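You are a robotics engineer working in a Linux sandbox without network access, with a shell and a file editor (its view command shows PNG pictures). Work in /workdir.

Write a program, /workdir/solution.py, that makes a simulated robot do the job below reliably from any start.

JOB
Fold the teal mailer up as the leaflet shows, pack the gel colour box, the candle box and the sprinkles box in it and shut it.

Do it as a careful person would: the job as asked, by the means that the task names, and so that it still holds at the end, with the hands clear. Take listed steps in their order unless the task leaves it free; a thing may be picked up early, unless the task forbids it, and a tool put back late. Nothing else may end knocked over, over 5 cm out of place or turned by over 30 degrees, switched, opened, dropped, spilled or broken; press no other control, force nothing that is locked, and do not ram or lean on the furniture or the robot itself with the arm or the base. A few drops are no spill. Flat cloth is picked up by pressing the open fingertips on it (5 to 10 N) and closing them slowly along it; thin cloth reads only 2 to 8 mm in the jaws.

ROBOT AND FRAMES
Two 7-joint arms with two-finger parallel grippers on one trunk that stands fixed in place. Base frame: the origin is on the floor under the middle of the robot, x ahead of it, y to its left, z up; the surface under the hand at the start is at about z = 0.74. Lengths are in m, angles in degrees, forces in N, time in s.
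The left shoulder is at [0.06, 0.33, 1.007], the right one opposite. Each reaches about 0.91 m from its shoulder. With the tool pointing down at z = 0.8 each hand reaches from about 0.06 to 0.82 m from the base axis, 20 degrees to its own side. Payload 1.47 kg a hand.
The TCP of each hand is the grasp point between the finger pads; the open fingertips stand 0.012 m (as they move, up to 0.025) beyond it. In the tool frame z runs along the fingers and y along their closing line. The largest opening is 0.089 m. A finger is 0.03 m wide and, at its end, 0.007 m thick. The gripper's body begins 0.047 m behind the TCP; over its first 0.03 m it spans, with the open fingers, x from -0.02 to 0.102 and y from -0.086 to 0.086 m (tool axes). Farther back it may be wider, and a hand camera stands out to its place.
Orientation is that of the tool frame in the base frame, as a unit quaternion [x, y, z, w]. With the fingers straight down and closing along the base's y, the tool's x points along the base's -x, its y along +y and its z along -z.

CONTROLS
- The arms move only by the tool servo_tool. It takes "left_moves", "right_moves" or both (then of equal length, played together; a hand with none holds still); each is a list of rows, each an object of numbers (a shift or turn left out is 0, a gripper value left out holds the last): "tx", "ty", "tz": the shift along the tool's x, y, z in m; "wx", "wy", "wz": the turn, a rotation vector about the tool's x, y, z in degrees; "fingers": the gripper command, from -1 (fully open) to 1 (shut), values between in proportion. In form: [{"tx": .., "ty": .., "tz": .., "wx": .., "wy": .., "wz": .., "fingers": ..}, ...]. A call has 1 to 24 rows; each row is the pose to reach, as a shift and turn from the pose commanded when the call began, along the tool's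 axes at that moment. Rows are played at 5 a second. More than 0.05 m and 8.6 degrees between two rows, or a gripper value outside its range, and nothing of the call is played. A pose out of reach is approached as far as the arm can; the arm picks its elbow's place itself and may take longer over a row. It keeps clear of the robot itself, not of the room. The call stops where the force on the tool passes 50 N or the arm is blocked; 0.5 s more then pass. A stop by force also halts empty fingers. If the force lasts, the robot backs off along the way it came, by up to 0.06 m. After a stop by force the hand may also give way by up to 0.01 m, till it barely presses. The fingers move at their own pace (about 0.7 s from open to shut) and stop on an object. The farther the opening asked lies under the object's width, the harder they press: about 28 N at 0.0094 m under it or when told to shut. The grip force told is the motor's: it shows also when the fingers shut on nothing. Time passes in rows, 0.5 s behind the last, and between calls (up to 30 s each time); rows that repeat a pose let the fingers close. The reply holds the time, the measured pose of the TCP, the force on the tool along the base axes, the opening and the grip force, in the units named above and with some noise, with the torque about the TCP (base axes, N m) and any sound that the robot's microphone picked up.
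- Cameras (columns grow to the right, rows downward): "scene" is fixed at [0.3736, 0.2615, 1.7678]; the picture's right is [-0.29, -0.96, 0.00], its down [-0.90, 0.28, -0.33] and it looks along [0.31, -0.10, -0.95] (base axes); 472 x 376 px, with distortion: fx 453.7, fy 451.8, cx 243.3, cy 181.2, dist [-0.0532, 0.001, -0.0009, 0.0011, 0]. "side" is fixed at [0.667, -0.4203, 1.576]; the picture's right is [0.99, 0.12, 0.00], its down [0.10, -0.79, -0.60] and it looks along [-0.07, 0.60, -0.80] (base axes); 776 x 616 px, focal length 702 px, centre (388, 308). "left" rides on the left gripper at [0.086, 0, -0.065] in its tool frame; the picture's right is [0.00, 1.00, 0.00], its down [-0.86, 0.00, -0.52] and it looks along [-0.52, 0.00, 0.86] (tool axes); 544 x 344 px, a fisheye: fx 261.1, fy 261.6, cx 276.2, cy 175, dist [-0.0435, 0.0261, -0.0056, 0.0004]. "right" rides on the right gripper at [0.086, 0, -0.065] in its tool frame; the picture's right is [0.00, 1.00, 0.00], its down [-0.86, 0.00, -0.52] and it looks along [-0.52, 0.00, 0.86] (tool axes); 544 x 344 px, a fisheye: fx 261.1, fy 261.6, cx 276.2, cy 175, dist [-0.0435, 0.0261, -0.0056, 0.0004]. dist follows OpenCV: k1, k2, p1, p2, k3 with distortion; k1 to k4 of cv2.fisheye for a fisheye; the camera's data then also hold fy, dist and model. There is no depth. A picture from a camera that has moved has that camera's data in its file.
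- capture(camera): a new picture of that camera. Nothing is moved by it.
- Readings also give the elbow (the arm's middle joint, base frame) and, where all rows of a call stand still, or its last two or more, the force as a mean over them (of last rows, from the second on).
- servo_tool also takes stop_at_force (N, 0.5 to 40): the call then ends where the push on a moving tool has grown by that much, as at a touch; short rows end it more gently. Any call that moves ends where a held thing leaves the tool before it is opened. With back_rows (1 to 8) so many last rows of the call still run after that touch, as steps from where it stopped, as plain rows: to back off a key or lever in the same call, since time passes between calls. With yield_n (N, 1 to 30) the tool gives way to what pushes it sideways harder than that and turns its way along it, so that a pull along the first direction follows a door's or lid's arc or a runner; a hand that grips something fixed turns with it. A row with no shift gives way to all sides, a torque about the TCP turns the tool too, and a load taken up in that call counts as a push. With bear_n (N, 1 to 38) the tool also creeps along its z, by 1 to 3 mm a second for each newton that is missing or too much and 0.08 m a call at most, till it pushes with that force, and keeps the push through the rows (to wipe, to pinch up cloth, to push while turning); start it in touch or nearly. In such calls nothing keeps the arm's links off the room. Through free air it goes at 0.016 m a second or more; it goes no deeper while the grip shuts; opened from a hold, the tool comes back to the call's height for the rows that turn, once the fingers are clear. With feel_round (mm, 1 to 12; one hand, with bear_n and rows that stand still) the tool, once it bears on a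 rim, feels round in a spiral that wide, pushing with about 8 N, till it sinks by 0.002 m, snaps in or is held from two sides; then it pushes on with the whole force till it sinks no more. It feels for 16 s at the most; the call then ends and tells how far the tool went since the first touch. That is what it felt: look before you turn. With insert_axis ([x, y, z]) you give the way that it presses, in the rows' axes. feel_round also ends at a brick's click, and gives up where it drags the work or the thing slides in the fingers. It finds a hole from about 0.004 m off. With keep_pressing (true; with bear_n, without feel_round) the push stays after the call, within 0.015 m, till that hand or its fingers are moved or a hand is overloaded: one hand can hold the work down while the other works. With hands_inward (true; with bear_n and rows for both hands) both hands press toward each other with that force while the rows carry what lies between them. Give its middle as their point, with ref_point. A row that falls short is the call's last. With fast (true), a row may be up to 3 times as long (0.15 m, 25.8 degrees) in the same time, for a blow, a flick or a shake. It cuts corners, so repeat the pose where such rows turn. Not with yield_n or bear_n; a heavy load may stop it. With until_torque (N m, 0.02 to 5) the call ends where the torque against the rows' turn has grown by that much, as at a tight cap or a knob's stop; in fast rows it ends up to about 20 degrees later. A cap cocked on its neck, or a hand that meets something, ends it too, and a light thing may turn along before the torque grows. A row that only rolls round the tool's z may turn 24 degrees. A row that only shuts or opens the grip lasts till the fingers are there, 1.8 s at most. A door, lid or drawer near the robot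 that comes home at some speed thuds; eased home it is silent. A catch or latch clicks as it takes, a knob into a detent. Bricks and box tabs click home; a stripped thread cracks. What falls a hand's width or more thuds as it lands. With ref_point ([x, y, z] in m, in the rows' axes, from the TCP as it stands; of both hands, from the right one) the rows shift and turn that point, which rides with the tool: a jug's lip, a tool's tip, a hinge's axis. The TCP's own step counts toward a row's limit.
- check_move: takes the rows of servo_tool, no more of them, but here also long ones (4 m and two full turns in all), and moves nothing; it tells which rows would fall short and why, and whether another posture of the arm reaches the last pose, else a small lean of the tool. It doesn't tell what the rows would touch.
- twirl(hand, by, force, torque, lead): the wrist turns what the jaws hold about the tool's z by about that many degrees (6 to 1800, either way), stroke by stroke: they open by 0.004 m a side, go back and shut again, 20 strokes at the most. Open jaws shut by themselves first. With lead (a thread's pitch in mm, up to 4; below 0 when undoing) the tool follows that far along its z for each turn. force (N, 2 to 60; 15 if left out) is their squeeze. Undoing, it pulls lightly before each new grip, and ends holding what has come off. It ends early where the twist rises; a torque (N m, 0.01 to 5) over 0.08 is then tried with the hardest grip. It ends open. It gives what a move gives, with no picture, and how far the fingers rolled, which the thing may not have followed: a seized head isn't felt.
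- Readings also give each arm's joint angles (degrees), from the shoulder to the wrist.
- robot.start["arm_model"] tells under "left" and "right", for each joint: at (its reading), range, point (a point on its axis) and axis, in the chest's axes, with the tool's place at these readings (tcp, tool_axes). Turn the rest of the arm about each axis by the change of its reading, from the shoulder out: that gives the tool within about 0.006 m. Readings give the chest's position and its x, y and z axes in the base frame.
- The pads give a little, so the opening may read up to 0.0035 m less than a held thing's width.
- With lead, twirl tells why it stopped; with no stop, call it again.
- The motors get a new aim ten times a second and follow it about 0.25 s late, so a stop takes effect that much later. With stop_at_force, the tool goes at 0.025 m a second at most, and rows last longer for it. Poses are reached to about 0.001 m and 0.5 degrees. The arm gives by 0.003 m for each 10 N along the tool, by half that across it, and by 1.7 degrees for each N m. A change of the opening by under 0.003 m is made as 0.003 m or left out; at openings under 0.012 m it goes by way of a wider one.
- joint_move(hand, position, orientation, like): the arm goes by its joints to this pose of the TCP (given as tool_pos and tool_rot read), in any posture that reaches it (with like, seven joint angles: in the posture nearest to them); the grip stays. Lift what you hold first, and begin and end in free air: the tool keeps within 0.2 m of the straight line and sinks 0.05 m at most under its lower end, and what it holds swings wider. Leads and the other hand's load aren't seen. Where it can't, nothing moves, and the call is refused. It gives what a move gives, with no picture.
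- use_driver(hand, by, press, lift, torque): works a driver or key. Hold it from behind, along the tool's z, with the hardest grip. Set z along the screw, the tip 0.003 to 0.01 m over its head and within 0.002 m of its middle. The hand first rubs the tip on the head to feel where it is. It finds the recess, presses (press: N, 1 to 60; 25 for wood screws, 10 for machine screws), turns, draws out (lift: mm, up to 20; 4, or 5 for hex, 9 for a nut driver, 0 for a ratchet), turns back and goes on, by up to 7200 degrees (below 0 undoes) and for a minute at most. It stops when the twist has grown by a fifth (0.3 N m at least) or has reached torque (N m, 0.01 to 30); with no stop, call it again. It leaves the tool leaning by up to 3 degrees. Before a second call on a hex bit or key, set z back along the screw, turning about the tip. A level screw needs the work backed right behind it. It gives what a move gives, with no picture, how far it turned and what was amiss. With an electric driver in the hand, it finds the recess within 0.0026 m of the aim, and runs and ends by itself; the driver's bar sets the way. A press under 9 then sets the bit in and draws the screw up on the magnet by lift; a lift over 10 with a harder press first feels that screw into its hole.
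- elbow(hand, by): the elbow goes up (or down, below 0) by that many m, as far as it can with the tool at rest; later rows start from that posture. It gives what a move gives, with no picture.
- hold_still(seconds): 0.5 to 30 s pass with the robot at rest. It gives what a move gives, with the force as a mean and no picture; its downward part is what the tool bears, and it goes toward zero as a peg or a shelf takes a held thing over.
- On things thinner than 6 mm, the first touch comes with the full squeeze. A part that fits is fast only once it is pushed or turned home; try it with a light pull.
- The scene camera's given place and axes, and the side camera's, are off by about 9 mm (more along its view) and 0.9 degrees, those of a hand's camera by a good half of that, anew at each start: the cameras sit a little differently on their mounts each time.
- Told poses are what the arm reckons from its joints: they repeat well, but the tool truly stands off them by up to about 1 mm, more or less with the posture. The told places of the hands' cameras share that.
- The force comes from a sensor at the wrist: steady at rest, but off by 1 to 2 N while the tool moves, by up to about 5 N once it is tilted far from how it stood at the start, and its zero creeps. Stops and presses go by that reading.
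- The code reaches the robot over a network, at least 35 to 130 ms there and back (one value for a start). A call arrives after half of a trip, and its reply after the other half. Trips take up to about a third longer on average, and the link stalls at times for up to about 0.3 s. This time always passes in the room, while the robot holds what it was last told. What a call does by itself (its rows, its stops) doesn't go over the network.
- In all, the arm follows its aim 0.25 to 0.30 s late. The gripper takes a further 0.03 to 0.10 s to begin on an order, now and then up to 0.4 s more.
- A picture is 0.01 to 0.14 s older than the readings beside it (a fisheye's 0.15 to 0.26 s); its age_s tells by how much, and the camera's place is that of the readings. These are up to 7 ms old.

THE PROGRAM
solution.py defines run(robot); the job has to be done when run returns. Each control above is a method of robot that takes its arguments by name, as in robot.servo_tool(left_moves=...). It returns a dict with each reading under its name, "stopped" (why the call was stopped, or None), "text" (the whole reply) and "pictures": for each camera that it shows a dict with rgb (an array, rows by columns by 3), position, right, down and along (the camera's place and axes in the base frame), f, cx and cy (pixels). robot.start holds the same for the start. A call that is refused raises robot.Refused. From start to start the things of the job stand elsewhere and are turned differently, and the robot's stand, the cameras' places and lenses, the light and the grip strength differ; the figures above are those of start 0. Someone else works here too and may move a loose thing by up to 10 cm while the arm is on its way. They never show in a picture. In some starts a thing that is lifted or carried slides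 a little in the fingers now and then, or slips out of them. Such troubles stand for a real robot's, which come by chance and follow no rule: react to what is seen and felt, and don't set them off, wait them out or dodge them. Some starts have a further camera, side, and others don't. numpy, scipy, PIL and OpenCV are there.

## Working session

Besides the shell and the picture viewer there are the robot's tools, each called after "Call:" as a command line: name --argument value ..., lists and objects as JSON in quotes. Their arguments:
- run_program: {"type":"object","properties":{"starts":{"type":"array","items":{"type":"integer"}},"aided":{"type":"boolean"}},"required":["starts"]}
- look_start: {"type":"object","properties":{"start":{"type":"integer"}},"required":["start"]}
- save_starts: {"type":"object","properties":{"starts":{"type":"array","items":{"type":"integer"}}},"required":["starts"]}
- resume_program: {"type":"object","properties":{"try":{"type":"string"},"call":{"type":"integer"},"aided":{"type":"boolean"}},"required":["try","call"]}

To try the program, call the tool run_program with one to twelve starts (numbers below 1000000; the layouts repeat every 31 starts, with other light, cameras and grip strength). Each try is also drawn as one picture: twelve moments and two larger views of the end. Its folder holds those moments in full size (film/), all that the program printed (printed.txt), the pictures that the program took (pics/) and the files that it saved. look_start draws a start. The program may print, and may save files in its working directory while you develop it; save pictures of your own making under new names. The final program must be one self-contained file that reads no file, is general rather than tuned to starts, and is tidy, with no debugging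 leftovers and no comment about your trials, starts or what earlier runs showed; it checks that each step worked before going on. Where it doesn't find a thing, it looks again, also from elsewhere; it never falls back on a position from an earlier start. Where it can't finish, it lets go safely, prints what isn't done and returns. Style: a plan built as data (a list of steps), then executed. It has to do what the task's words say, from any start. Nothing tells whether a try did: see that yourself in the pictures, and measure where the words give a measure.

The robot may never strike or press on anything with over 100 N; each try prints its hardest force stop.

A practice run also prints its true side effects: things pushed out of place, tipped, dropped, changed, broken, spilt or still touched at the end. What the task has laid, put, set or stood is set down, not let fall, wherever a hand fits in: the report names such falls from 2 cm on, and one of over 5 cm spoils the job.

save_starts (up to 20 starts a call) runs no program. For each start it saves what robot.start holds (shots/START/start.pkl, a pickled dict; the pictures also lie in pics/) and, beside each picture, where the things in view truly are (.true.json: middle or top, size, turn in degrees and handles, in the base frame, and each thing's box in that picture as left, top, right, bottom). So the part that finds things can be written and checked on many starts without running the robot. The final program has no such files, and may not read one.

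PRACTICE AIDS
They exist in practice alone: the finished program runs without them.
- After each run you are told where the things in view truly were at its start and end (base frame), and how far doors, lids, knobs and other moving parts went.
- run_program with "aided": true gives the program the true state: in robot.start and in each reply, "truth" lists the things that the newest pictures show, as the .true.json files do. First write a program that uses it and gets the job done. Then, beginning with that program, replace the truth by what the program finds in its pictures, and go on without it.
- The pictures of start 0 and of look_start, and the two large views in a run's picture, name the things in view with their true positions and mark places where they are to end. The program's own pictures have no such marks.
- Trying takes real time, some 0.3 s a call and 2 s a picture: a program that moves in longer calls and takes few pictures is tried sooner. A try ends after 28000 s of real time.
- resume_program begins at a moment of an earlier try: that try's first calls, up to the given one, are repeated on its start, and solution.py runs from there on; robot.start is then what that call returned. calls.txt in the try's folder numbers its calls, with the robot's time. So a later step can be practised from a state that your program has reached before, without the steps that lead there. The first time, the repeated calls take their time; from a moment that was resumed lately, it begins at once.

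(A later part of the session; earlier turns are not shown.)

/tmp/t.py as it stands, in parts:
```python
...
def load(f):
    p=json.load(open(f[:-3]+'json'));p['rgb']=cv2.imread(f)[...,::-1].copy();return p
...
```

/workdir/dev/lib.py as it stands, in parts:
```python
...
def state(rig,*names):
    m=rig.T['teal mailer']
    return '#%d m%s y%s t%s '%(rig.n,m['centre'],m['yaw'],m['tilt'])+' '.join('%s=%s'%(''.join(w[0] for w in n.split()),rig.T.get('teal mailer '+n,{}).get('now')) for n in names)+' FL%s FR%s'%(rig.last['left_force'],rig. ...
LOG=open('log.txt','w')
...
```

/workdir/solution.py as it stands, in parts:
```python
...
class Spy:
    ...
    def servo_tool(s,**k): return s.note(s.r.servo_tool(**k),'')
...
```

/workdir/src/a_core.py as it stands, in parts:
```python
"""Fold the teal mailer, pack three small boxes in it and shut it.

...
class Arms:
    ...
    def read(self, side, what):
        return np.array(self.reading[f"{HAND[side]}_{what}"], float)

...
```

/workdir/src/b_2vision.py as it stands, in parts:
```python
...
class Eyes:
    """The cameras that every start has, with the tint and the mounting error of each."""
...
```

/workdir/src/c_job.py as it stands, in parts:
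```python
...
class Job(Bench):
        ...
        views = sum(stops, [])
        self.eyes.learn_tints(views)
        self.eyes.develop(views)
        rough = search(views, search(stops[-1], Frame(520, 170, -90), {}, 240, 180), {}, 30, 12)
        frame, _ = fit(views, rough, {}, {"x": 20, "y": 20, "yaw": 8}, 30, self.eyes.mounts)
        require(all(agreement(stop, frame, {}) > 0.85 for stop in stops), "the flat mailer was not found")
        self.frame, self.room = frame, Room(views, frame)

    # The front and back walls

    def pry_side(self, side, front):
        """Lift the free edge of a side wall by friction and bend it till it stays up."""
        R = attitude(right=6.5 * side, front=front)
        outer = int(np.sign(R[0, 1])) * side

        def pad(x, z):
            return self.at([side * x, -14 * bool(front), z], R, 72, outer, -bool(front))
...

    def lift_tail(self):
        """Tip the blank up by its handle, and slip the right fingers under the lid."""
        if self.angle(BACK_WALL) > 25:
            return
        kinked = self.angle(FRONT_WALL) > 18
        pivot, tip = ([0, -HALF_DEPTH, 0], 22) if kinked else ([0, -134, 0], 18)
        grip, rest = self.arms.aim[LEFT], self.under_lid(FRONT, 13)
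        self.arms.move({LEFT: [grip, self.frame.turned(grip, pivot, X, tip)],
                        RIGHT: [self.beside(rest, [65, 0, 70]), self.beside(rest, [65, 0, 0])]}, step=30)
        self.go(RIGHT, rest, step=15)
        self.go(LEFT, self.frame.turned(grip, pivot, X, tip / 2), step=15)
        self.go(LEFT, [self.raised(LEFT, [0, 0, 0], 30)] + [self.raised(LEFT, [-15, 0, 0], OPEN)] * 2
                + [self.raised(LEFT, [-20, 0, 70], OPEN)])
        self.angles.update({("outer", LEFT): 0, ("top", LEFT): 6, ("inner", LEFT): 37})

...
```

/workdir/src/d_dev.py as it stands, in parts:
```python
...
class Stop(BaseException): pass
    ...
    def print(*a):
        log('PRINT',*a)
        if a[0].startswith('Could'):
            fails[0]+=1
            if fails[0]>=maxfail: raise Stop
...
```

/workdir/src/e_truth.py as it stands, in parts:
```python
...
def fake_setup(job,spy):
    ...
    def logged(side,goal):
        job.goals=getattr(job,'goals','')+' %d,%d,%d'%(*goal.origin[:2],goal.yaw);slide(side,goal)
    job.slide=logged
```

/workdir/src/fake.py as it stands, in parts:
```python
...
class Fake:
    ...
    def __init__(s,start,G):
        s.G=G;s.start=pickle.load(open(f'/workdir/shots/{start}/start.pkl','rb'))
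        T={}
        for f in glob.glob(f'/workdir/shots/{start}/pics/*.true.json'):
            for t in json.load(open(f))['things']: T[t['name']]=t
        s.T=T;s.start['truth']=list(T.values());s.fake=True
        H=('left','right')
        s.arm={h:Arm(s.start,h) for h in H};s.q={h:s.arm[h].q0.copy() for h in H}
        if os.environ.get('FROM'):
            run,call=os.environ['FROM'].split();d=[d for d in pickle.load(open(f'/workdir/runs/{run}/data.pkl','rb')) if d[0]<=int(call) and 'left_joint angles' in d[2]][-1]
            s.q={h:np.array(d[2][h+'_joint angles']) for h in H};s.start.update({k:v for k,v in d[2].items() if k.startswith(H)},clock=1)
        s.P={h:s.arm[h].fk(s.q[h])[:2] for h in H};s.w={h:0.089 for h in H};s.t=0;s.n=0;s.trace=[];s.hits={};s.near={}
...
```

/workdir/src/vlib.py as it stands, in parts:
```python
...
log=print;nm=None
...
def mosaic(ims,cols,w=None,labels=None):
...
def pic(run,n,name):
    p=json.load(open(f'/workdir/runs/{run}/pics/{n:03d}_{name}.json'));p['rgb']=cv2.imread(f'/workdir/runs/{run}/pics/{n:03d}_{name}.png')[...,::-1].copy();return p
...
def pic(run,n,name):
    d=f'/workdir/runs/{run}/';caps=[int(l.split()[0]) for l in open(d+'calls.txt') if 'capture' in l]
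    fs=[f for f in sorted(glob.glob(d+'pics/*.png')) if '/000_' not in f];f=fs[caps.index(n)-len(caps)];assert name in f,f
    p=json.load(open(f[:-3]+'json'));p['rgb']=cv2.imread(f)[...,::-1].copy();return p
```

```bash
cd /workdir/src; cat > /tmp/rb.py <<'E'
exec(open('/workdir/src/vlib.py').read())
import sys,re
for d in sorted(sum([glob.glob(f'/workdir/runs/{r}_*') for r in sys.argv[1:]],[])):
    try: data=pickle.load(open(d+'/data.pkl','rb'))
    except Exception: continue
    T={};y0=None
    L=open(d+'/log.txt').read()
    npin=[len(re.findall('look #\d+ pin_floor',x.split('== 2.1')[0])) for x in L.split('== 2.0')[1:]]
    after=re.findall(r'== [23].0 .*?bw=(\d+)',L)
    for n,who,r,aim in data:
        for t in r.get('truth') or []: T[t['name']]=t
        if y0 is None and 'teal mailer' in T: y0=T['teal mailer']['yaw']
        if who.startswith('lift_tail') and who.endswith(':7'): pass
        if who.startswith('slide') and 'g' not in T: m=T['teal mailer'];T['g']='%d,%d,%d'%(m['centre'][0]*1000,m['centre'][1]*1000,m['yaw'])
        if who=='raise_back:19':
            m=T['teal mailer'];A=lambda k:T.get('teal mailer '+k,{}).get('now',np.nan)
            print(d[14:].replace('start',''),'y0 %4d'%y0,T.get('g'),'> %d,%d,%d'%(m['centre'][0]*1000,m['centre'][1]*1000,m['yaw']),'bw%4.0f l%4.0f w%3.0f'%(A('back wall'),A('lid'),A('right lid wing')),'F%3.0f'%np.linalg.norm(r['right_force']),'L',*np.int32(r['left_joint angles']),'R',*np.int32(r['right_joint angles']),npin,*after)
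E
python3 /tmp/rb.py 051 052 062 063 064 065 066 070 072 | head -100
```

```text
051_169 y0  -87 485,246,-93 > 469,255,-94 bw 125 l -24 w  6 F 12 L 15 8 3 150 8 12 -83 R 18 41 25 98 46 28 -3 [1] 67 60
051_59 y0  -61 485,246,-94 > 471,256,-94 bw 127 l -26 w  8 F 13 L 15 7 3 150 7 12 -82 R 17 41 27 99 45 27 -3 [1] 68 60
051_60 y0  -79 485,244,-94 > 470,256,-94 bw 125 l -24 w  7 F 12 L 9 8 9 150 4 12 -80 R 17 41 27 100 45 27 -2 [1] 67 59
051_61 y0  -93 486,245,-94 > 470,257,-93 bw 127 l -27 w  7 F 11 L 12 7 6 150 7 13 -82 R 18 42 26 98 44 29 -2 [1] 68 61
051_63 y0   -6 505,297,-74 > 479,275,-97 bw 126 l -27 w  9 F 11 L 21 8 -4 149 17 14 -95 R 16 44 30 98 41 23 3 [1] 67 61
051_65 y0  -67 485,246,-94 > 472,255,-94 bw 126 l -26 w  7 F 12 L 13 8 4 150 7 12 -82 R 19 41 25 99 47 28 -4 [1] 68 60
051_67 y0  -71 444,245,-90 > 429,255,-90 bw 126 l -25 w  8 F 13 L 22 3 -1 157 7 10 -75 R 16 39 29 104 46 27 -6 [1] 67 60
051_70 y0  -19 485,247,-94 > 466,260,-96 bw 123 l -24 w  9 F 14 L 23 7 -4 150 13 13 -87 R 14 42 31 101 42 24 0 [1] 66 58
051_71 y0  -79 496,266,-96 > 474,279,-98 bw 119 l -20 w 10 F 15 L 3 8 10 150 7 12 -89 R 17 43 30 99 41 21 4 [1] 64 57
051_72 y0  -71 485,244,-94 > 467,256,-93 bw 126 l -27 w  9 F 13 L 16 7 2 150 9 12 -83 R 21 40 22 98 49 30 -5 [1] 67 60
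051_73 y0  -61 486,244,-94 > 461,261,-95 bw 120 l -21 w 11 F 17 L 8 7 10 151 3 12 -78 R 14 42 32 101 42 23 0 [1] 64 58
051_81 y0   22 501,171,-55 > 474,255,-94 bw 127 l -28 w  8 F 12 L 39 9 -19 149 22 14 -93 R 20 41 23 98 47 29 -4 [1] 68 60
064_1000 y0  -19 485,245,-94 > 467,259,-94 bw 126 l -27 w  8 F 15 L 23 7 -4 150 13 12 -87 R 15 43 30 98 40 27 0 [1] 67 60
064_1001 y0  -79 495,265,-96 > 483,276,-97 bw 127 l -26 w  6 F 12 L 2 8 12 149 6 13 -87 R 17 44 29 97 40 24 3 [1] 68 64
064_1003 y0  -61 484,245,-94 > 463,259,-96 bw 121 l -23 w 11 F 16 L 9 7 9 150 3 12 -79 R 14 41 31 103 44 22 -1 [1] 65 58
064_1006 y0  -87 484,245,-94 > 470,258,-93 bw 128 l -26 w  6 F 12 L 15 7 3 150 8 12 -83 R 20 42 24 97 47 29 -4 [1] 68 60
064_1012 y0 -102 446,273,-90 > 429,285,-89 bw 127 l -27 w  8 F 13 L 16 1 1 159 9 10 -82 R 21 42 27 98 43 28 -2 [1] 68 61
064_1013 y0  -77 463,244,-90 > 452,252,-91 bw 127 l -27 w  7 F 13 L 24 5 -3 153 9 11 -78 R 21 40 21 100 49 31 -7 [1] 68 60
064_1014 y0  -92 445,245,-90 > 431,256,-90 bw 127 l -26 w  6 F 12 L 22 3 0 157 9 10 -77 R 21 38 23 102 50 30 -8 [1] 68 61
064_1015 y0 -112 463,244,-91 > 442,257,-92 bw 118 l -18 w  4 F 12 L 20 5 0 153 10 12 -80 R 22 40 21 99 50 31 -8 [2] 71 60
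064_1015 y0 -112 463,244,-91 > 441,257,-93 bw 130 l -25 w  2 F  8 L 10 2 10 158 10 10 -82 R 29 36 15 103 60 30 -11 [2] 71 60
064_46 y0  -84 495,245,-95 > 473,257,-97 bw 121 l -22 w 11 F 16 L 6 9 11 149 4 12 -81 R 14 42 31 101 42 22 1 [1] 64 58
064_60 y0  -79 484,245,-94 > 469,255,-95 bw 125 l -25 w 10 F 12 L 8 8 9 150 5 11 -81 R 16 41 28 101 46 25 -3 [1] 67 59
064_70 y0  -19 486,247,-94 > 466,258,-95 bw 123 l -24 w  9 F 14 L 23 7 -4 150 12 12 -86 R 14 42 31 100 41 25 0 [1] 66 60
064_81 y0   22 501,169,-55 > 475,254,-93 bw 126 l -25 w  7 F 11 L 37 9 -16 149 20 14 -91 R 20 41 23 97 48 30 -4 [1] 68 59
070_1016 y0  -63 496,246,-96 > 482,258,-95 bw 128 l -26 w  5 F 10 L 5 9 11 149 4 13 -83 R 15 43 29 98 41 27 0 [1] 68 60
070_1017 y0  -57 465,246,-91 > 450,258,-90 bw 126 l -25 w  8 F 11 L 25 5 -4 153 11 12 -81 R 17 41 28 99 43 29 -3 [1] 67 59
070_1019 y0  -52 445,285,-90 > 425,296,-91 bw 124 l -25 w 10 F 16 L 29 1 -12 159 16 10 -89 R 21 43 28 98 43 25 0 [1] 66 60
070_1028 y0  -71 445,246,-90 > 426,257,-92 bw 123 l -25 w 11 F 14 L 21 3 0 157 8 10 -77 R 16 38 30 106 48 25 -5 [1] 66 58
070_1029 y0  -74 486,247,-94 > 471,255,-94 bw 126 l -26 w  8 F 12 L 9 8 8 150 6 12 -81 R 12 43 33 100 38 24 0 [1] 68 60
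070_1030 y0  -73 443,247,-90 > 427,260,-89 bw 125 l -25 w  7 F 12 L 15 3 5 157 5 10 -73 R 17 40 29 102 43 28 -5 [1] 67 60
070_1031 y0  -19 486,246,-94 > 469,258,-94 bw 126 l -27 w  9 F 14 L 23 8 -4 150 13 13 -87 R 14 43 30 99 40 26 0 [1] 67 60
070_1032 y0  -79 495,264,-96 > 481,275,-96 bw 126 l -25 w  7 F 12 L 2 8 12 150 6 12 -88 R 17 45 30 96 40 24 3 [1] 68 59
070_1033 y0  -71 485,247,-94 > 469,259,-93 bw 125 l -26 w  9 F 13 L 15 8 2 150 9 12 -83 R 21 41 22 97 48 31 -4 [1] 67 60
070_1034 y0  -61 484,245,-94 > 465,260,-93 bw 124 l -25 w  8 F 15 L 7 7 10 151 5 12 -80 R 15 43 30 99 40 26 0 [1] 66 60
070_1035 y0  -17 487,244,-94 > 471,254,-94 bw 127 l -27 w  8 F 13 L 23 8 -3 149 14 13 -87 R 13 43 31 99 40 26 0 [1] 68 60
070_1036 y0  -71 494,245,-96 > 466,256,-95 bw 114 l -14 w  4 F 14 L 8 9 8 148 6 13 -84 R 16 43 27 96 41 30 -1 [3] 70 60
070_1036 y0  -71 494,245,-96 > 465,256,-96 bw 130 l -26 w  2 F  9 L 17 5 0 154 12 12 -87 R 13 42 33 103 41 22 0 [3] 70 60
072_1038 y0  -84 495,245,-95 > 465,254,-99 bw 112 l -13 w 12 F 21 L 7 9 10 149 3 12 -80 R 11 41 34 104 43 19 0 [2] 71 59
072_1038 y0  -84 495,245,-95 > 463,254,-100 bw 130 l -25 w  1 F  7 L 15 4 3 154 14 12 -94 R 39 34 3 104 71 30 -12 [2] 71 59
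072_1042 y0   22 517,169,-56 > 474,257,-94 bw 126 l -25 w  7 F 14 L 33 8 -13 149 19 14 -91 R 21 41 22 97 48 29 -4 [1] 67 59
072_1047 y0  -63 495,245,-95 > 473,261,-97 bw 120 l -20 w 11 F 17 L 6 9 11 149 5 12 -83 R 14 42 31 101 43 22 0 [1] 64 57/tmp/rb.py:8: SyntaxWarning: invalid escape sequence '\d'
  npin=[len(re.findall('look #\d+ pin_floor',x.split('== 2.1')[0])) for x in L.split('== 2.0')[1:]]
```

```bash
cd /workdir/src; cat > /tmp/t.py <<'E'
exec(open('/workdir/src/vlib.py').read())
r='072_start1038'
ims=[];L=[]
for n in (66,107,122):
    for i,c in enumerate(Eyes.CAMERAS):
        ims.append(pic(r,n-2+i,c)['rgb']);L.append(f'{n} {c}')
mosaic(ims,3,480,L)
E
python3 /tmp/t.py
```

```text
(no output)
```

View /workdir/v/a.png

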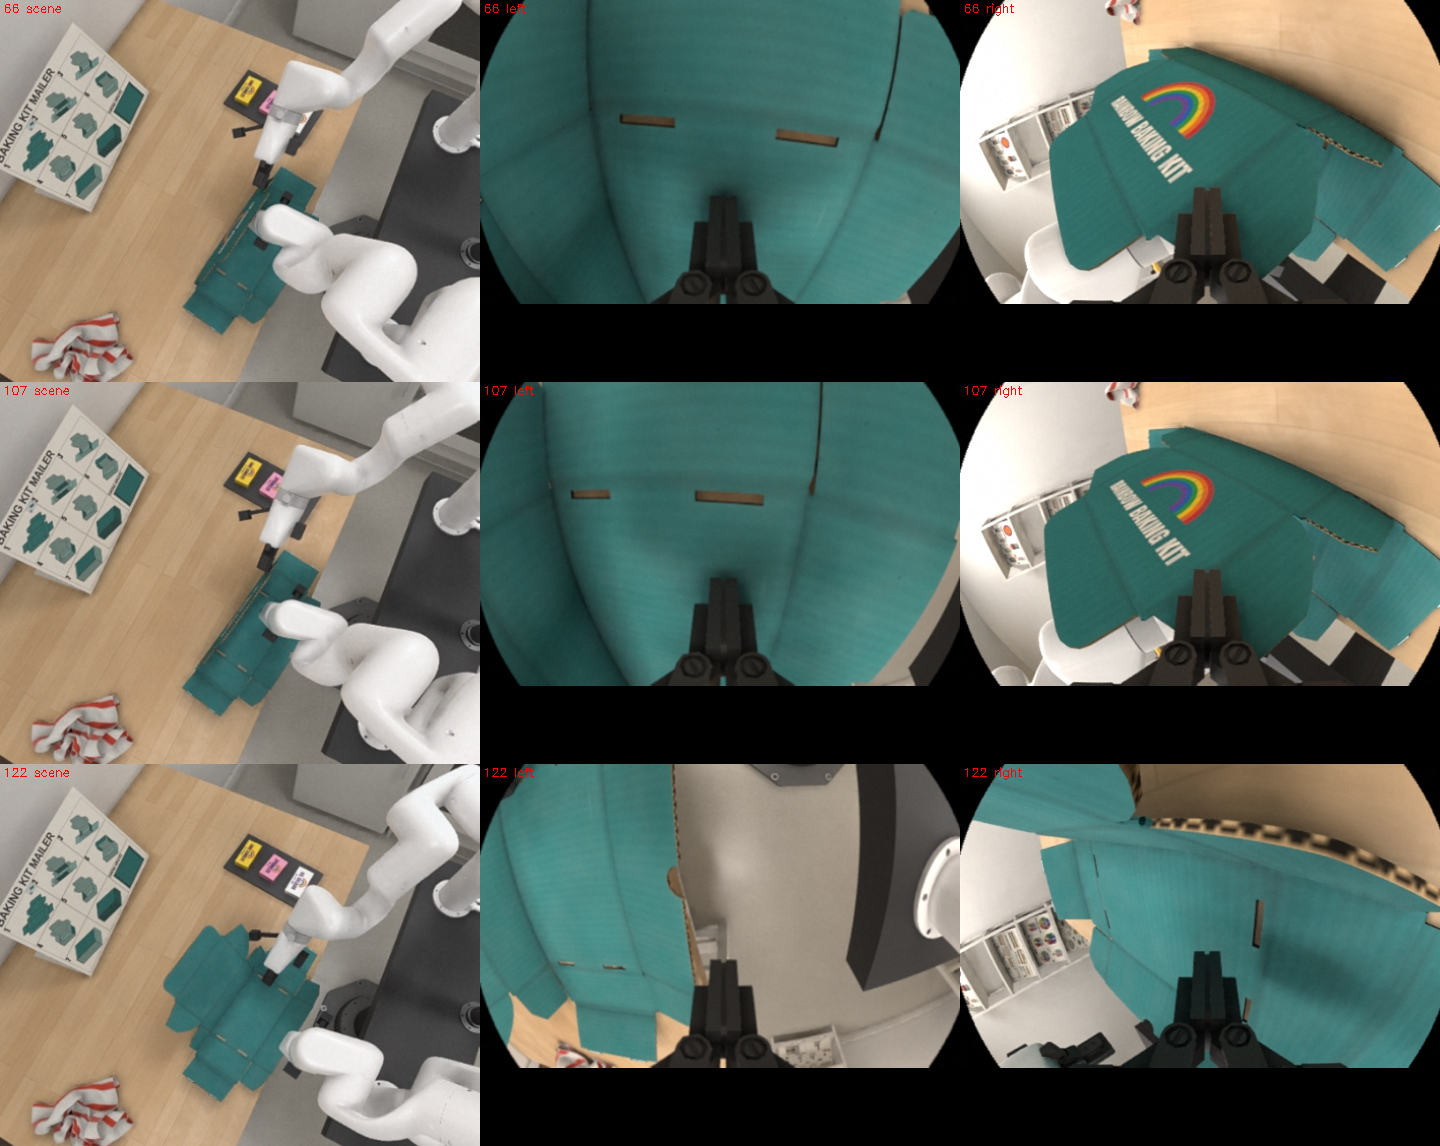

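```bash
cd /workdir/src; awk '{printf "%s:%s:%s ", $1,int($2),substr($4,1,3)} END{print ""}' ../runs/071_start1038/calls.txt | tr ' ' '\n' | awk -F: '$2>325 && $2<560' | tr '\n' ' '; echo; python3 - <<'E'
exec(open('/workdir/src/vlib.py').read())
data=pickle.load(open('/workdir/runs/072_start1047/data.pkl','rb'))
for n,who,r,aim in data:
    if n in (121,128,129,131,135,136): print(n,who,r['right_joint angles'],[l for l in r['text'].split('\n') if 'short' in l])
for run in ('072_start1038','072_start1042','070_start1032'):
  data=pickle.load(open(f'/workdir/runs/{run}/data.pkl','rb'))
  k=[d for d in data if d[1].startswith('fold_ear')][-8:]
  for n,who,r,aim in k: print(run,n,who,r['right_joint angles'])
E
grep -l "out of reach" ../runs/06[2-9]*/log.txt ../runs/07*/log.txt | wc -l; grep -h "out of reach" ../runs/06[4-9]*/log.txt ../runs/07*/log.txt | awk '{print $3}' | sort | uniq -c
```

```text
187:326:ser 188:328:ser 189:329:ser 190:331:ser 191:334:ser 192:337:joi 193:338:ser 194:339:cap 195:339:cap 196:339:cap 197:342:ser 198:343:ser 199:344:ser 200:346:ser 201:348:joi 202:351:ser 203:353:ser 204:353:cap 205:353:cap 206:353:cap 207:355:ser 208:357:ser 209:359:ser 210:360:ser 211:363:ser 212:364:ser 213:364:cap 214:364:cap 215:364:cap 216:368:ser 217:369:ser 218:371:ser 219:372:ser 220:374:ser 221:375:ser 222:376:ser 223:378:ser 224:379:ser 225:380:ser 226:381:ser 227:383:ser 228:384:ser 229:385:ser 230:387:ser 231:387:ser 232:391:ser 233:393:ser 234:398:joi 235:400:ser 236:401:joi 237:402:ser 238:405:joi 239:406:ser 240:407:ser 241:409:joi 242:410:ser 243:411:cap 244:411:cap 245:411:cap 246:414:ser 247:416:joi 248:418:ser 249:420:joi 250:423:ser 251:424:cap 252:424:cap 253:424:cap 254:427:ser 255:428:ser 256:430:ser 257:431:ser 258:433:ser 259:435:ser 260:436:ser 261:438:ser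 262:441:ser 263:444:joi 264:446:ser 265:446:cap 266:446:cap 267:446:cap 268:448:ser 269:449:cap 270:449:cap 271:449:cap 272:451:ser 273:452:ser 274:454:ser 275:455:ser 276:458:joi 277:461:ser 278:463:ser 279:464:ser 280:464:cap 281:464:cap 282:464:cap 283:467:ser 284:470:ser 285:472:ser 286:473:ser 287:476:ser 288:478:ser 289:478:cap 290:478:cap 291:478:cap 292:481:ser 293:482:ser 294:483:ser 295:485:ser 296:486:ser 297:488:ser 298:489:ser 299:491:ser 300:492:ser 301:493:ser 302:494:ser 303:495:ser 304:497:ser 305:498:ser 306:500:ser 307:502:ser 308:503:ser 309:505:ser 310:507:ser 311:508:ser 312:509:ser 313:510:ser 314:512:ser 315:513:ser 316:515:ser 317:516:ser 318:517:ser 319:519:ser 320:520:ser 321:521:ser 322:523:ser 323:524:ser 324:525:ser 325:527:ser 326:528:ser 327:529:ser 328:531:ser 329:532:ser 330:533:ser 331:537:ser 332:538:ser 333:540:ser 334:541:ser 335:543:ser 336:545:ser 337:549:joi 338:552:ser 339:554:joi 340:555:ser 341:557:joi 342:558:ser 343:559:ser 
121 pin_floor:5 [9.0, 12.6, 35.0, 131.7, 56.7, 18.0, -2.1] []
128 fold_ear:12 [20.6, 47.9, 37.9, 92.6, 103.1, -31.4, 27.6] []
129 fold_ear:15 [34.0, 60.3, 41.4, 71.0, 105.5, -42.6, 23.1] []
131 fold_ear:17 [24.1, 37.9, 45.4, 97.1, 111.1, -39.7, 29.0] []
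135 fold_ear:14 [22.6, 53.5, 57.1, 89.2, 129.1, -52.8, 11.4] []
136 fold_ear:15 [44.7, 80.8, 62.6, 24.0, 122.1, -75.9, -15.9] ['right hand out of reach, approached as far as the arm can: row 10 (row 10: the arm is stretched; short by 0.007 m and 0.0 degrees)']
072_start1038 167 fold_ear:12 [72.8, 38.1, -26.8, 112.1, 74.2, 4.4, 86.4]
072_start1038 168 fold_ear:15 [87.3, 48.4, -37.1, 103.3, 61.1, 10.3, 113.0]
072_start1038 169 fold_ear:16 [87.4, 48.3, -37.1, 103.4, 61.1, 10.2, 112.9]
072_start1038 170 fold_ear:17 [105.7, 29.8, -53.1, 124.0, 52.3, 10.0, 116.9]
072_start1038 174 fold_ear:14 [107.6, 29.6, -52.0, 124.0, 51.0, 35.4, 118.7]
072_start1038 175 fold_ear:15 [92.8, 45.9, -45.5, 98.5, 52.5, 45.9, 121.7]
072_start1038 176 fold_ear:16 [92.9, 45.8, -45.4, 98.6, 52.5, 45.8, 121.6]
072_start1038 177 fold_ear:17 [100.4, 30.8, -56.1, 110.9, 44.0, 48.1, 120.3]
072_start1042 124 fold_ear:12 [53.7, 36.7, -9.1, 110.7, 53.3, -0.3, 94.2]
072_start1042 125 fold_ear:15 [74.5, 44.8, -24.5, 102.5, 48.5, 5.8, 113.7]
072_start1042 126 fold_ear:16 [74.5, 44.8, -24.5, 102.5, 48.5, 5.8, 113.6]
072_start1042 127 fold_ear:17 [88.8, 24.7, -38.4, 123.0, 42.3, 6.6, 116.0]
072_start1042 131 fold_ear:14 [91.6, 24.3, -38.1, 124.0, 41.0, 32.1, 117.7]
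072_start1042 132 fold_ear:15 [82.5, 41.8, -34.4, 98.0, 43.5, 42.7, 120.2]
072_start1042 133 fold_ear:16 [82.5, 41.9, -34.4, 98.0, 43.5, 42.7, 120.2]
072_start1042 134 fold_ear:17 [87.0, 27.0, -43.2, 109.2, 36.4, 46.2, 118.5]
070_start1032 126 fold_ear:12 [62.4, 39.5, -17.7, 107.7, 56.3, 2.8, 98.1]
070_start1032 127 fold_ear:15 [79.3, 48.9, -30.7, 97.9, 49.7, 9.9, 118.7]
070_start1032 128 fold_ear:16 [79.3, 48.9, -30.7, 97.9, 49.7, 9.8, 118.8]
070_start1032 129 fold_ear:17 [93.6, 29.2, -43.2, 119.1, 44.1, 9.6, 119.8]
070_start1032 133 fold_ear:14 [94.4, 28.4, -40.2, 119.5, 43.0, 34.0, 120.9]
070_start1032 134 fold_ear:15 [83.8, 45.7, -36.5, 92.4, 44.5, 45.2, 124.4]
070_start1032 135 fold_ear:16 [83.7, 45.6, -36.5, 92.5, 44.5, 45.1, 124.3]
070_start1032 136 fold_ear:17 [88.7, 30.6, -44.8, 104.7, 38.0, 48.1, 122.1]
1
      1 fold_ear:15
      1 not
      1 turn_hand:6
```

```bash
cd /workdir/src; cat a_core.py > ../solution.py; cat >> ../solution.py <<'E'
def run(robot):
    print(robot.start['text'])
    r=robot.servo_tool(right_moves=[{'fingers':0.2}]*3+[{'tz':-0.0425},{'tz':-0.085}]);print(r['text'])
E
python3 - <<'E'
import pickle,glob,numpy as np
for d in sorted(sum([glob.glob(f'/workdir/runs/{r}_*') for r in ('051','064','070','072')],[])):
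  data=pickle.load(open(d+'/data.pkl','rb'))
  k=[x for x in data if x[1]=='fold_ear:15']
  g=[x for x in data if x[1].startswith('let_go')]
  f=[x for x in data if x[1].startswith('pin_floor:5')]
  if len(k)>3: print(d[14:],*np.int32(f[1][2]['right_joint angles']),'|',*np.int32(k[2][2]['right_joint angles']),'|',*np.int32(k[3][2]['right_joint angles']),'|',*(np.int32(g[0][2]['right_joint angles']) if g else []))
E
```

```text
051_start169 14 12 25 129 55 24 -5 | 73 43 -23 103 47 5 114 | 82 40 -33 99 42 41 120 | 63 29 -13 101 -16 42 77
051_start59 13 12 27 129 56 22 -6 | 76 44 -25 103 49 5 113 | 84 41 -35 99 44 42 120 | 63 28 -13 102 -16 41 77
051_start60 11 12 29 130 55 22 -4 | 76 44 -26 103 49 6 114 | 85 41 -36 99 44 42 121 | 64 28 -15 102 -14 41 75
051_start61 13 13 26 128 54 24 -5 | 73 43 -23 103 48 5 112 | 81 40 -32 99 41 41 120 | 62 28 -12 102 -16 41 76
051_start63 13 14 31 129 53 17 1 | 83 49 -33 99 51 10 120 | 86 47 -39 92 47 46 123 | 62 35 -9 90 -17 47 80
051_start65 15 12 25 129 55 23 -4 | 75 44 -25 103 49 5 114 | 83 41 -35 98 43 43 121 | 65 28 -16 103 -14 40 75
051_start67 10 10 31 132 56 24 -8 | 73 40 -18 108 48 1 109 | 87 37 -34 104 42 40 117 | 66 29 -17 102 -13 41 73
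051_start70 8 12 34 131 55 19 -2 | 79 45 -28 103 51 6 115 | 88 43 -39 98 47 43 120 | 64 28 -15 102 -14 41 76
051_start71 14 13 31 130 54 16 1 | 84 50 -35 98 53 11 120 | 88 47 -41 92 48 46 125 | 62 36 -8 88 -16 47 78
051_start72 18 12 22 129 56 23 -6 | 75 44 -24 103 47 5 115 | 83 41 -34 99 43 42 120 | 66 29 -16 102 -14 41 75
051_start73 9 12 34 132 55 19 -2 | 80 44 -28 104 51 6 115 | 87 42 -38 98 46 44 121 | 60 33 -7 93 -18 45 79
051_start81 17 13 23 129 56 23 -6 | 75 44 -25 102 50 5 112 | 83 42 -35 98 44 42 119 | 62 28 -12 102 -16 41 78
064_start1000 8 13 33 129 52 22 -3 | 75 44 -24 103 48 5 114 | 82 42 -34 97 42 43 120 | 62 30 -11 98 -17 45 76
064_start1001 14 16 29 126 50 19 1 | 78 49 -29 97 48 9 119 | 82 46 -35 91 43 45 124 | 74 41 -24 85 -5 49 72
064_start1003 10 12 33 132 56 19 -3 | 33 59 41 73 104 -41 24 | 40 86 92 32 91 -81 -10 | 61 36 -7 87 -19 51 79
064_start1006 15 13 24 128 55 24 -6 | 73 43 -23 103 47 5 113 | 82 41 -33 98 42 42 120 | 65 28 -16 101 -15 43 75
064_start1012 16 14 28 128 53 23 -5 | 78 44 -23 102 47 5 113 | 85 40 -32 98 41 41 120 | 62 37 -8 86 -16 51 77
064_start1013 18 12 21 129 55 27 -8 | 71 42 -19 105 46 3 111 | 82 39 -32 101 40 40 118 | 63 30 -13 98 -18 45 77
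064_start1014 18 10 23 132 57 25 -9 | 73 39 -18 109 46 1 111 | 86 37 -34 104 42 39 117 | 65 31 -15 98 -15 45 74
064_start1015 29 11 11 129 59 26 -9 | 76 42 -23 104 51 4 109 | 86 40 -35 101 43 41 118 | 71 27 -23 106 -11 41 70
064_start46 8 12 34 131 54 19 -1 | 78 45 -29 102 50 7 116 | 85 43 -37 97 45 43 122 | 64 30 -14 99 -16 45 76
064_start60 12 13 28 129 54 22 -4 | 75 44 -25 103 49 5 113 | 84 41 -35 98 44 42 121 | 65 31 -15 98 -15 45 76
064_start70 7 12 34 131 55 20 -3 | 77 44 -26 104 50 5 114 | 86 41 -37 99 45 42 121 | 67 30 -17 100 -13 44 74
064_start81 16 13 23 128 55 24 -6 | 74 44 -24 102 49 6 111 | 81 41 -33 98 41 42 121 | 63 30 -13 99 -17 44 76
070_start1016 9 14 31 128 52 21 -3 | 75 45 -25 101 49 6 114 | 81 42 -33 97 42 42 122 | 61 33 -9 94 -19 48 78
070_start1017 11 12 29 129 54 24 -7 | 72 41 -19 105 45 3 112 | 83 38 -32 102 41 40 118 | 66 31 -16 99 -14 44 73
070_start1019 16 13 30 129 54 19 -1 | 83 46 -28 101 50 7 116 | 88 44 -36 95 44 44 121 | 68 33 -18 95 -13 48 73
070_start1028 10 8 33 134 59 22 -8 | 31 54 43 84 100 -39 29 | 35 71 60 55 123 -66 -5 | 67 32 -17 96 -13 47 73
070_start1029 4 13 36 130 52 21 -3 | 75 44 -25 103 50 5 113 | 84 41 -36 99 44 42 120 | 65 32 -14 96 -15 47 75
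070_start1030 9 11 32 132 55 24 -8 | 72 40 -17 108 42 1 113 | 85 37 -31 104 40 38 119 | 62 37 -9 86 -18 53 77
070_start1031 8 13 33 130 54 21 -4 | 77 44 -26 103 50 6 113 | 85 41 -36 99 44 42 121 | 62 30 -11 99 -18 45 76
070_start1032 11 15 32 127 51 18 0 | 79 48 -30 97 49 9 118 | 83 45 -36 92 44 45 124 | 63 40 -9 81 -17 55 78
070_start1033 18 12 22 128 56 24 -6 | 75 44 -24 103 49 5 112 | 82 41 -33 98 42 42 120 | 66 32 -16 96 -15 48 74
070_start1034 7 13 34 130 53 21 -4 | 75 43 -24 103 49 5 112 | 84 41 -35 99 43 42 120 | 61 35 -8 89 -18 49 78
070_start1035 7 13 33 129 52 22 -3 | 74 43 -23 104 47 4 114 | 82 40 -34 99 42 42 120 | 66 32 -15 97 -16 48 75
070_start1036 12 17 28 124 48 24 -2 | 72 45 -21 99 43 6 115 | 78 42 -29 94 39 42 120 | 81 35 -35 97 0 45 63
072_start1038 41 9 2 132 65 22 -7 | 87 48 -37 103 61 10 113 | 92 45 -45 98 52 45 121 | 71 34 -22 95 -10 48 70
072_start1042 17 13 23 128 56 23 -6 | 74 44 -24 102 48 5 113 | 82 41 -34 98 43 42 120 | 67 31 -17 98 -15 45 74
072_start1047 9 12 35 131 56 18 -2 | 34 60 41 71 105 -42 23 | 44 80 62 24 122 -75 -15 |
```

Call:
resume_program --try "071_start1038" --call 227 --aided true

```text
start 1038: the program ran to its end; ended at 385 s after 1 calls; force stops 0; side effects: prize box is still touched; prize box left front ear is still touched; prize box left back ear is still touched; prize box left side is still touched; picture: runs/073_start1038/film.png
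truly, at the start (base frame, m): teal mailer middle [0.56, 0.254, 0.741], turned -84.0 degrees; gel colour box middle [0.509, -0.162, 0.757], turned 85.0 degrees; teal mailer inside top [0.564, 0.254, 0.743], turned -84.0 degrees; candle box middle [0.691, -0.184, 0.757], turned 86.0 degrees; sprinkles box middle [0.6, -0.173, 0.758], turned 79.0 degrees; teal mailer front wall middle [0.46, 0.244, 0.741], turned to 0.0 degrees (shut 90.0, open 0.0); teal mailer right front ear middle [0.475, 0.109, 0.741], turned to -0.0 degrees (shut 90.0, open 0.0); black slate board middle [0.6, -0.173, 0.744], turned 83.0 degrees; teal mailer left front ear middle [0.447, 0.378, 0.741], turned to -0.0 degrees (shut 90.0, open 0.0); teal mailer right outer wall middle [0.575, 0.112, 0.741], turned to 0.0 degrees (shut 90.0, open 0.0); teal mailer left outer wall middle [0.545, 0.396, 0.741], turned to 0.0 degrees (shut 90.0, open 0.0); teal mailer right wall top middle [0.578, 0.075, 0.741], turned to 0.0 degrees (shut 90.0, open 0.0); teal mailer back wall middle [0.66, 0.264, 0.741], turned to -0.0 degrees (shut 90.0, open 0.0); teal mailer left wall top middle [0.541, 0.433, 0.741], turned to 0.0 degrees (shut 90.0, open 0.0); teal mailer right inner wall middle [0.582, 0.038, 0.741], turned to 0.0 degrees (shut 90.0, open 0.0); teal mailer right back ear middle [0.673, 0.13, 0.741], turned to 0.0 degrees (shut 90.0, open 0.0)
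truly, at the end (base frame, m): teal mailer middle [0.532, 0.21, 0.741], turned -104.0 degrees; gel colour box middle [0.509, -0.162, 0.757], turned 85.0 degrees; teal mailer inside top [0.536, 0.209, 0.743], turned -104.0 degrees; candle box middle [0.691, -0.184, 0.757], turned 86.0 degrees; sprinkles box middle [0.6, -0.173, 0.758], turned 79.0 degrees; teal mailer left front ear middle [0.521, 0.321, 0.774], turned to 89.3 degrees (shut 90.0, open 0.0); teal mailer right wall top middle [0.507, 0.107, 0.81], turned to 85.6 degrees (shut 90.0, open 0.0); teal mailer left back ear middle [0.595, 0.303, 0.777], turned to 89.1 degrees (shut 90.0, open 0.0); teal mailer left outer wall middle [0.566, 0.348, 0.741], turned to 0.0 degrees (shut 90.0, open 0.0); teal mailer right front ear middle [0.472, 0.116, 0.774], turned to 89.6 degrees (shut 90.0, open 0.0); teal mailer right inner wall middle [0.508, 0.111, 0.777], turned to 93.8 degrees (shut 90.0, open 0.0); teal mailer right outer wall middle [0.506, 0.104, 0.776], turned to 89.6 degrees (shut 90.0, open 0.0); teal mailer left wall top middle [0.574, 0.384, 0.742], turned to 5.2 degrees (shut 90.0, open 0.0); teal mailer right back ear middle [0.546, 0.098, 0.777], turned to 89.7 degrees (shut 90.0, open 0.0); teal mailer left inner wall middle [0.583, 0.418, 0.754], turned to 15.5 degrees (shut 90.0, open 0.0); teal mailer front wall middle [0.467, 0.225, 0.775], turned to 89.7 degrees (shut 90.0, open 0.0)
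truly, parts that move: teal mailer front wall turns from 90 (shut) to 0 (open) degrees: 0 at the start, 0 to 134.2 on the way, 89.7 at the end; teal mailer right front ear turns from 90 (shut) to 0 (open) degrees: -0 at the start, -0.3 to 157.4 on the way, 89.6 at the end; teal mailer left front ear turns from 90 (shut) to 0 (open) degrees: -0 at the start, -0.3 to 155.3 on the way, 89.3 at the end; teal mailer right outer wall turns from 90 (shut) to 0 (open) degrees: 0 at the start, -0.3 to 90.4 on the way, 89.6 at the end; teal mailer left outer wall turns from 90 (shut) to 0 (open) degrees: 0 at the start, 0 to 11.2 on the way, 0 at the end; teal mailer right wall top turns from 90 (shut) to 0 (open) degrees: 0 at the start, 0 to 87.3 on the way, 85.6 at the end; teal mailer back wall turns from 90 (shut) to 0 (open) degrees: -0 at the start, -1.7 to 116.3 on the way, 81.7 at the end; teal mailer left wall top turns from 90 (shut) to 0 (open) degrees: 0 at the start, 0 to 22.1 on the way, 5.2 at the end
clock: 383.1
left_tool_pos: [0.5569, 0.3135, 0.7687]
left_tool_rot: [0.113, 0.991, -0.006, 0.069]
left_force: [2.5, 2.2, 13.7]
left_mean force: [2.4, 2.11, 13.9]
left_ft_torque: [-0.03, 0.28, -0.02]
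left_grip_width: 0.0033
left_grasp_force: 24.9
left_joint angles: [-121.7, -37.7, 123.4, 125.2, 57.2, 37.6, 128.9]
left_elbow: [0.2038, 0.1809, 1.2209]
right_tool_pos: [0.5066, 0.1105, 0.7737]
right_tool_rot: [0.98, -0.096, 0.169, 0.046]
right_force: [0.6, 1.4, 32.7]
right_mean force: [0.48, 1.17, 32.75]
right_ft_torque: [1.35, 0.48, 0.36]
right_grip_width: 0.0117
right_grasp_force: 10.2
right_joint angles: [62.4, 41.6, -15.5, 95.8, -14.4, 38.3, 73.3]
right_elbow: [0.1801, -0.131, 1.1931]
right joints allow a turn about the tool's z of: [140.0, -270.0]
chest position: [-0.0006, -0.0005, 1.007]
chest axes: [[1.0, 0.0, 0.0007], [0.0, 1.0, 0.0003], [-0.0007, -0.0003, 1.0]]
clock: 385.0
left_tool_pos: [0.5568, 0.312, 0.7685]
left_tool_rot: [0.115, 0.991, -0.007, 0.069]
left_force: [-0.8, 0.1, 16.6]
left_ft_torque: [-0.09, 0.26, -0.06]
left_grip_width: 0.0033
left_grasp_force: 24.9
left_joint angles: [-121.6, -37.5, 123.4, 125.3, 57.1, 37.6, 128.7]
left_elbow: [0.2031, 0.1819, 1.2221]
right_tool_pos: [0.473, 0.1168, 0.8257]
right_tool_rot: [0.978, -0.096, 0.167, 0.082]
right_force: [0.5, 0.4, -0.5]
right_ft_torque: [-0.06, 0.05, -0.03]
right_grip_width: 0.0357
right_grasp_force: 0.0
right_joint angles: [67.0, 35.9, -16.2, 94.9, -15.7, 49.8, 75.1]
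right_elbow: [0.1572, -0.1398, 1.2151]
right joints allow a turn about the tool's z of: [20.0, -260.0]
chest position: [-0.0002, -0.0005, 1.007]
chest axes: [[1.0, 0.0, 0.0003], [0.0, 1.0, 0.0002], [-0.0003, -0.0002, 1.0]]
```

```bash
cd /workdir/src; tail -4 ../runs/073_start1038/printed.txt | cut -c1-400; python3 - <<'E'
import pickle,glob,numpy as np
for d in sorted(sum([glob.glob(f'/workdir/runs/{r}_*') for r in ('051','064','070','072')],[])):
  data=pickle.load(open(d+'/data.pkl','rb'))
  S=pickle.load(open(d+'/states.pkl','rb'))[0]
  s=[s for s in S if s['who']=='pull_walls_up'][0];e=[s for s in S if s['who']=='raise_side'][0]
  k=[x for x in data if s['n']<x[0]<=e['n']]
  j=[x for x in k if x[1]=='turn_hand:8'][0];p=[x for x in k if x[1].startswith('pinch')][0]
  f=lambda x:' '.join('%4d'%v for v in x[2]['left_joint angles'])
  print(d[14:].replace('start','').ljust(9),*np.int32(s['frame']),'|',f(j),'|',f(p),'|',f(k[-1]),'|',k[-1][2]['left_elbow'][1])
st=pickle.load(open('/workdir/shots/0/start.pkl','rb'));print(st['arm_model']['left']['range'])
E
python3 - <<'E'
exec(open('/workdir/src/vlib.py').read())
import glob
for f in sorted(glob.glob('/workdir/runs/071_start1038/pics/*_left.json'))[15:26]:
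    p=json.load(open(f));print(f[-14:],p['position'],p['right'])
E
```

```text
right_elbow: [0.1572, -0.1398, 1.2151]
right joints allow a turn about the tool's z of: [20.0, -260.0]
chest position: [-0.0002, -0.0005, 1.007]
chest axes: [[1.0, 0.0, 0.0003], [0.0, 1.0, 0.0002], [-0.0003, -0.0002, 1.0]]
/119_left.json [0.4393, 0.5963, 0.9388] [0.996, 0.0885, -0.0008]
/129_left.json [0.5049, 0.5782, 1.0166] [0.0918, -0.9957, -0.001]
/134_left.json [0.3196, 0.2183, 0.9095] [-0.9938, -0.1112, -0.0047]
/143_left.json [0.3753, 0.2249, 0.9292] [-0.9925, -0.1217, 0.0008]
/151_left.json [0.4253, 0.599, 0.9162] [0.9931, 0.1172, 0.0031]
/158_left.json [0.4313, 0.5359, 0.8908] [0.8877, 0.2688, 0.3739]
/165_left.json [0.4108, 0.5258, 0.9082] [0.9926, 0.1208, 0.0037]
/170_left.json [0.4505, 0.4401, 0.8472] [0.993, 0.1181, 0.0005]
/179_left.json [0.4474, 0.4355, 0.8261] [0.9927, 0.1193, 0.0174]
/186_left.json [0.4475, 0.4355, 0.8261] [0.9927, 0.1193, 0.0175]
/191_left.json [0.4475, 0.4355, 0.8261] [0.9927, 0.1193, 0.0174]Traceback (most recent call last):
  File "<stdin>", line 7, in <module>
IndexError: list index out of range
```

```bash
cd /workdir/src; cat > /tmp/lp.py <<'E'
import pickle,glob,numpy as np,sys
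for d in sorted(sum([glob.glob(f'/workdir/runs/{r}_*') for r in sys.argv[1:]],[])):
 try:
  data=pickle.load(open(d+'/data.pkl','rb'))
  S=pickle.load(open(d+'/states.pkl','rb'))[0]
  s=[s for s in S if s['who']=='pull_walls_up'][0];e=[s for s in S if s['who']=='raise_side'][0]
  k=[x for x in data if s['n']<x[0]<=e['n']]
  j=[x for x in k if x[1].startswith('turn_hand')][1];p=[x for x in k if x[1].startswith('pinch')][0]
  f=lambda x:' '.join('%4d'%v for v in x[2]['left_joint angles'])
  print(d[14:].replace('start','').ljust(9),*np.int32(s['frame']),'|',f(j),'|',f(p),'|',f(k[-1]),'|',k[-1][2]['left_elbow'][1])
 except IndexError: pass
st=pickle.load(open('/workdir/shots/0/start.pkl','rb'));print(st['arm_model']['left']['range'])
E
python3 /tmp/lp.py 051 064 070 072
python3 - <<'E'
import json,glob
for f in sorted(glob.glob('/workdir/runs/071_start1038/pics/*_left.json'))[26:30]:
    p=json.load(open(f));print(f[-14:],p['position'],p['right'])
E
```

```text
051_169   467 253 -94 |  -35   -5    6  125    6   53  142 |  -23    9   18  147   -6   15  175 |   -1   20    2  130    1   20  166 | 0.3299
051_59    467 254 -94 |  -28   -5   -1  125    5   53  143 |  -16    9   12  147   -2   15  172 |    0   20    2  130    2   20  166 | 0.3298
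051_60    468 253 -95 |  -33   -5    4  124    6   53  142 |  -21   10   16  147   -4   15  173 |    0   20    1  130    3   20  165 | 0.327
051_61    466 256 -93 |  -36   -6    6  125    6   53  142 |  -18    9   12  147   -3   15  174 |    0   20    2  130    2   20  166 | 0.3289
051_63    476 276 -97 |  -29    0    0  118    5   55  139 |  -17   11    9  143    0   16  164 |  -14   20    9  130   -1   20  163 | 0.359
051_65    469 253 -95 |  -28   -4    0  124    5   53  142 |  -17    9   11  146   -2   16  171 |   -1   20    2  130    1   20  167 | 0.33
051_67    427 254 -90 |  -34  -15    0  135    5   53  142 |  -26    2   21  156   -1   12  175 |    0   20    1  130    3   20  165 | 0.3271
051_70    464 257 -96 |  -33   -4    3  123    6   53  140 |  -21    9   15  147   -2   15  169 |   -2   20    3  130    1   20  166 | 0.3322
051_71    469 277 -98 |  -30    0    0  119    6   54  137 |  -18   11   10  144    0   16  163 |  -15   21    9  129   -2   21  162 | 0.3622
051_72    464 255 -94 |  -36   -6    6  125    6   53  142 |  -25    9   19  147   -6   15  175 |   -2   20    3  130    0   21  168 | 0.3329
051_73    457 261 -95 |  -29   -5   -1  125    5   53  141 |  -18    8   12  148    0   15  168 |  -14   20   11  130   -4   20  165 | 0.3588
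051_81    473 253 -94 |  -20   -4   -7  124    4   53  143 |  -10   10    6  146    0   16  170 |    0   20    1  130    2   21  165 | 0.328
064_1000  466 261 -93 |  -23   -6   -7  126    4   53  143 |  -19    9   12  147   -2   15  172 |    0   20    2  129    1   21  167 | 0.33
064_1001  480 278 -95 |  -29    0   -1  118    6   54  139 |  -17   11    9  143    0   17  165 |  -14   20    9  129   -1   21  161 | 0.361
064_1003  461 259 -96 |  -28   -4   -1  124    5   53  140 |  -17    8   11  148   -1   15  168 |  -13   20   10  130   -3   21  165 | 0.3568
064_1006  467 256 -93 |  -36   -6    6  126    6   53  142 |  -24    9   18  147   -5   15  175 |   -1   20    4  130    0   20  169 | 0.33
064_1012  425 284 -89 |  -37  -13    0  133    5   53  140 |  -28    2   19  156    1   12  169 |  -15   20   11  130   -3   21  164 | 0.3619
064_1013  450 256 -90 |  -32  -11    0  131    5   53  144 |  -22    6   17  152   -3   13  176 |   -2   20    3  130    1   20  167 | 0.3329
064_1014  429 253 -90 |  -34  -15    0  135    5   53  143 |  -26    2   21  156   -1   12  175 |    0   20    1  130    3   20  165 | 0.327
064_1015  440 263 -90 |  -30  -12   -2  132    4   53  143 |  -22    4   15  154   -1   13  174 |    8   20   -3  130    6   20  167 | 0.309
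064_46    471 254 -97 |  -31   -2    3  122    6   53  141 |  -19   10   14  145   -3   16  170 |    0   20    2  130    2   20  166 | 0.3301
064_60    466 256 -94 |  -36   -5    6  125    6   53  141 |  -24    9   18  147   -5   15  174 |   -5   20    6  130   -2   20  169 | 0.3392
064_70    463 255 -95 |  -35   -5    5  124    6   53  141 |  -17    9   11  147   -1   15  169 |    0   20    2  130    2   20  166 | 0.3301
064_81    472 252 -94 |  -22   -5   -6  125    4   53  144 |  -17    9   12  147   -2   15  173 |   -2   20    3  130    1   20  166 | 0.332
070_1016  478 256 -95 |  -24   -2   -4  122    5   53  142 |  -16   11   11  144   -3   16  172 |   -7   20    6  130    0   20  166 | 0.3439
070_1017  444 256 -91 |  -34  -12    1  132    6   53  142 |  -12    5    7  153    0   13  173 |    0   20    0  130    3   21  165 | 0.327
070_1019  423 296 -89 |  -37  -11   -1  131    5   54  138 |  -28    2   16  156    4   12  164 |    0   20    2  130    2   20  166 | 0.3301
070_1028  424 254 -92 |  -33  -14    0  134    5   53  140 |  -24    2   19  156    1   12  170 |   -2   20    3  130    1   20  166 | 0.3319
070_1029  469 251 -95 |  -33   -5    4  125    6   53  142 |  -21   10   16  146   -4   16  173 |   -3   20    4  130    0   20  167 | 0.334
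070_1030  426 258 -90 |  -34  -16    0  135    5   53  142 |  -27    2   21  156   -1   12  174 |  -10   20    7  130   -1   21  165 | 0.35
070_1031  466 255 -95 |  -35   -5    5  125    6   53  141 |  -17    9   12  147   -1   15  171 |    0   20    1  130    3   20  165 | 0.3279
070_1032  479 273 -96 |  -30    0    0  119    5   54  140 |  -17   11   10  143    0   17  165 |  -15   20    9  130   -1   20  161 | 0.3619
070_1033  466 257 -94 |  -36   -5    6  125    6   53  142 |  -24    9   18  147   -5   15  175 |   -1   20    3  130    1   20  167 | 0.332
070_1034  460 256 -93 |  -28   -6   -1  126    5   53  142 |  -18    8   12  148   -1   15  171 |  -14   20   11  130   -4   20  166 | 0.359
070_1035  468 253 -94 |  -36   -5    6  125    6   53  142 |  -23   10   17  147   -6   15  176 |   -1   20    3  130    1   21  167 | 0.3311
070_1036  465 276 -91 |  -32   -6   -1  126    5   53  142 |  -21    8   12  148   -2   15  172 |    0   20    2  130    2   21  166 | 0.329
072_1038  464 256 -98 |  -30   -2    1  121    6   54  139 |  -18   10   13  146    0   16  166 |    0   20    2  130    2   20  166 | 0.3298
072_1042  473 254 -94 |  -26   -4   -2  124    5   53  143 |  -15   10   10  146   -1   15  170 |    0   20    0  130    3   20  165 | 0.3269
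072_1047  467 263 -99 |  -24    0   -4  119    5   54  138 |  -17   11   11  145    0   16  164 |   -9   20    7  130   -1   20  165 | 0.3479
[[-175.0, 175.0], [-116.0, 118.0], [-175.0, 175.0], [-3.0, 181.0], [-175.0, 175.0], [-95.0, 178.0], [-175.0, 175.0]]
/201_left.json [0.4475, 0.4356, 0.8261] [0.9927, 0.1194, 0.0176]
/213_left.json [0.3468, 0.3772, 0.9078] [-0.1084, 0.9941, 0.0002]
/223_left.json [0.4647, 0.3344, 0.8208] [0.2252, 0.9743, 0.0031]
/232_left.json [0.4647, 0.335, 0.8206] [0.2243, 0.9746, 0.0032]
```

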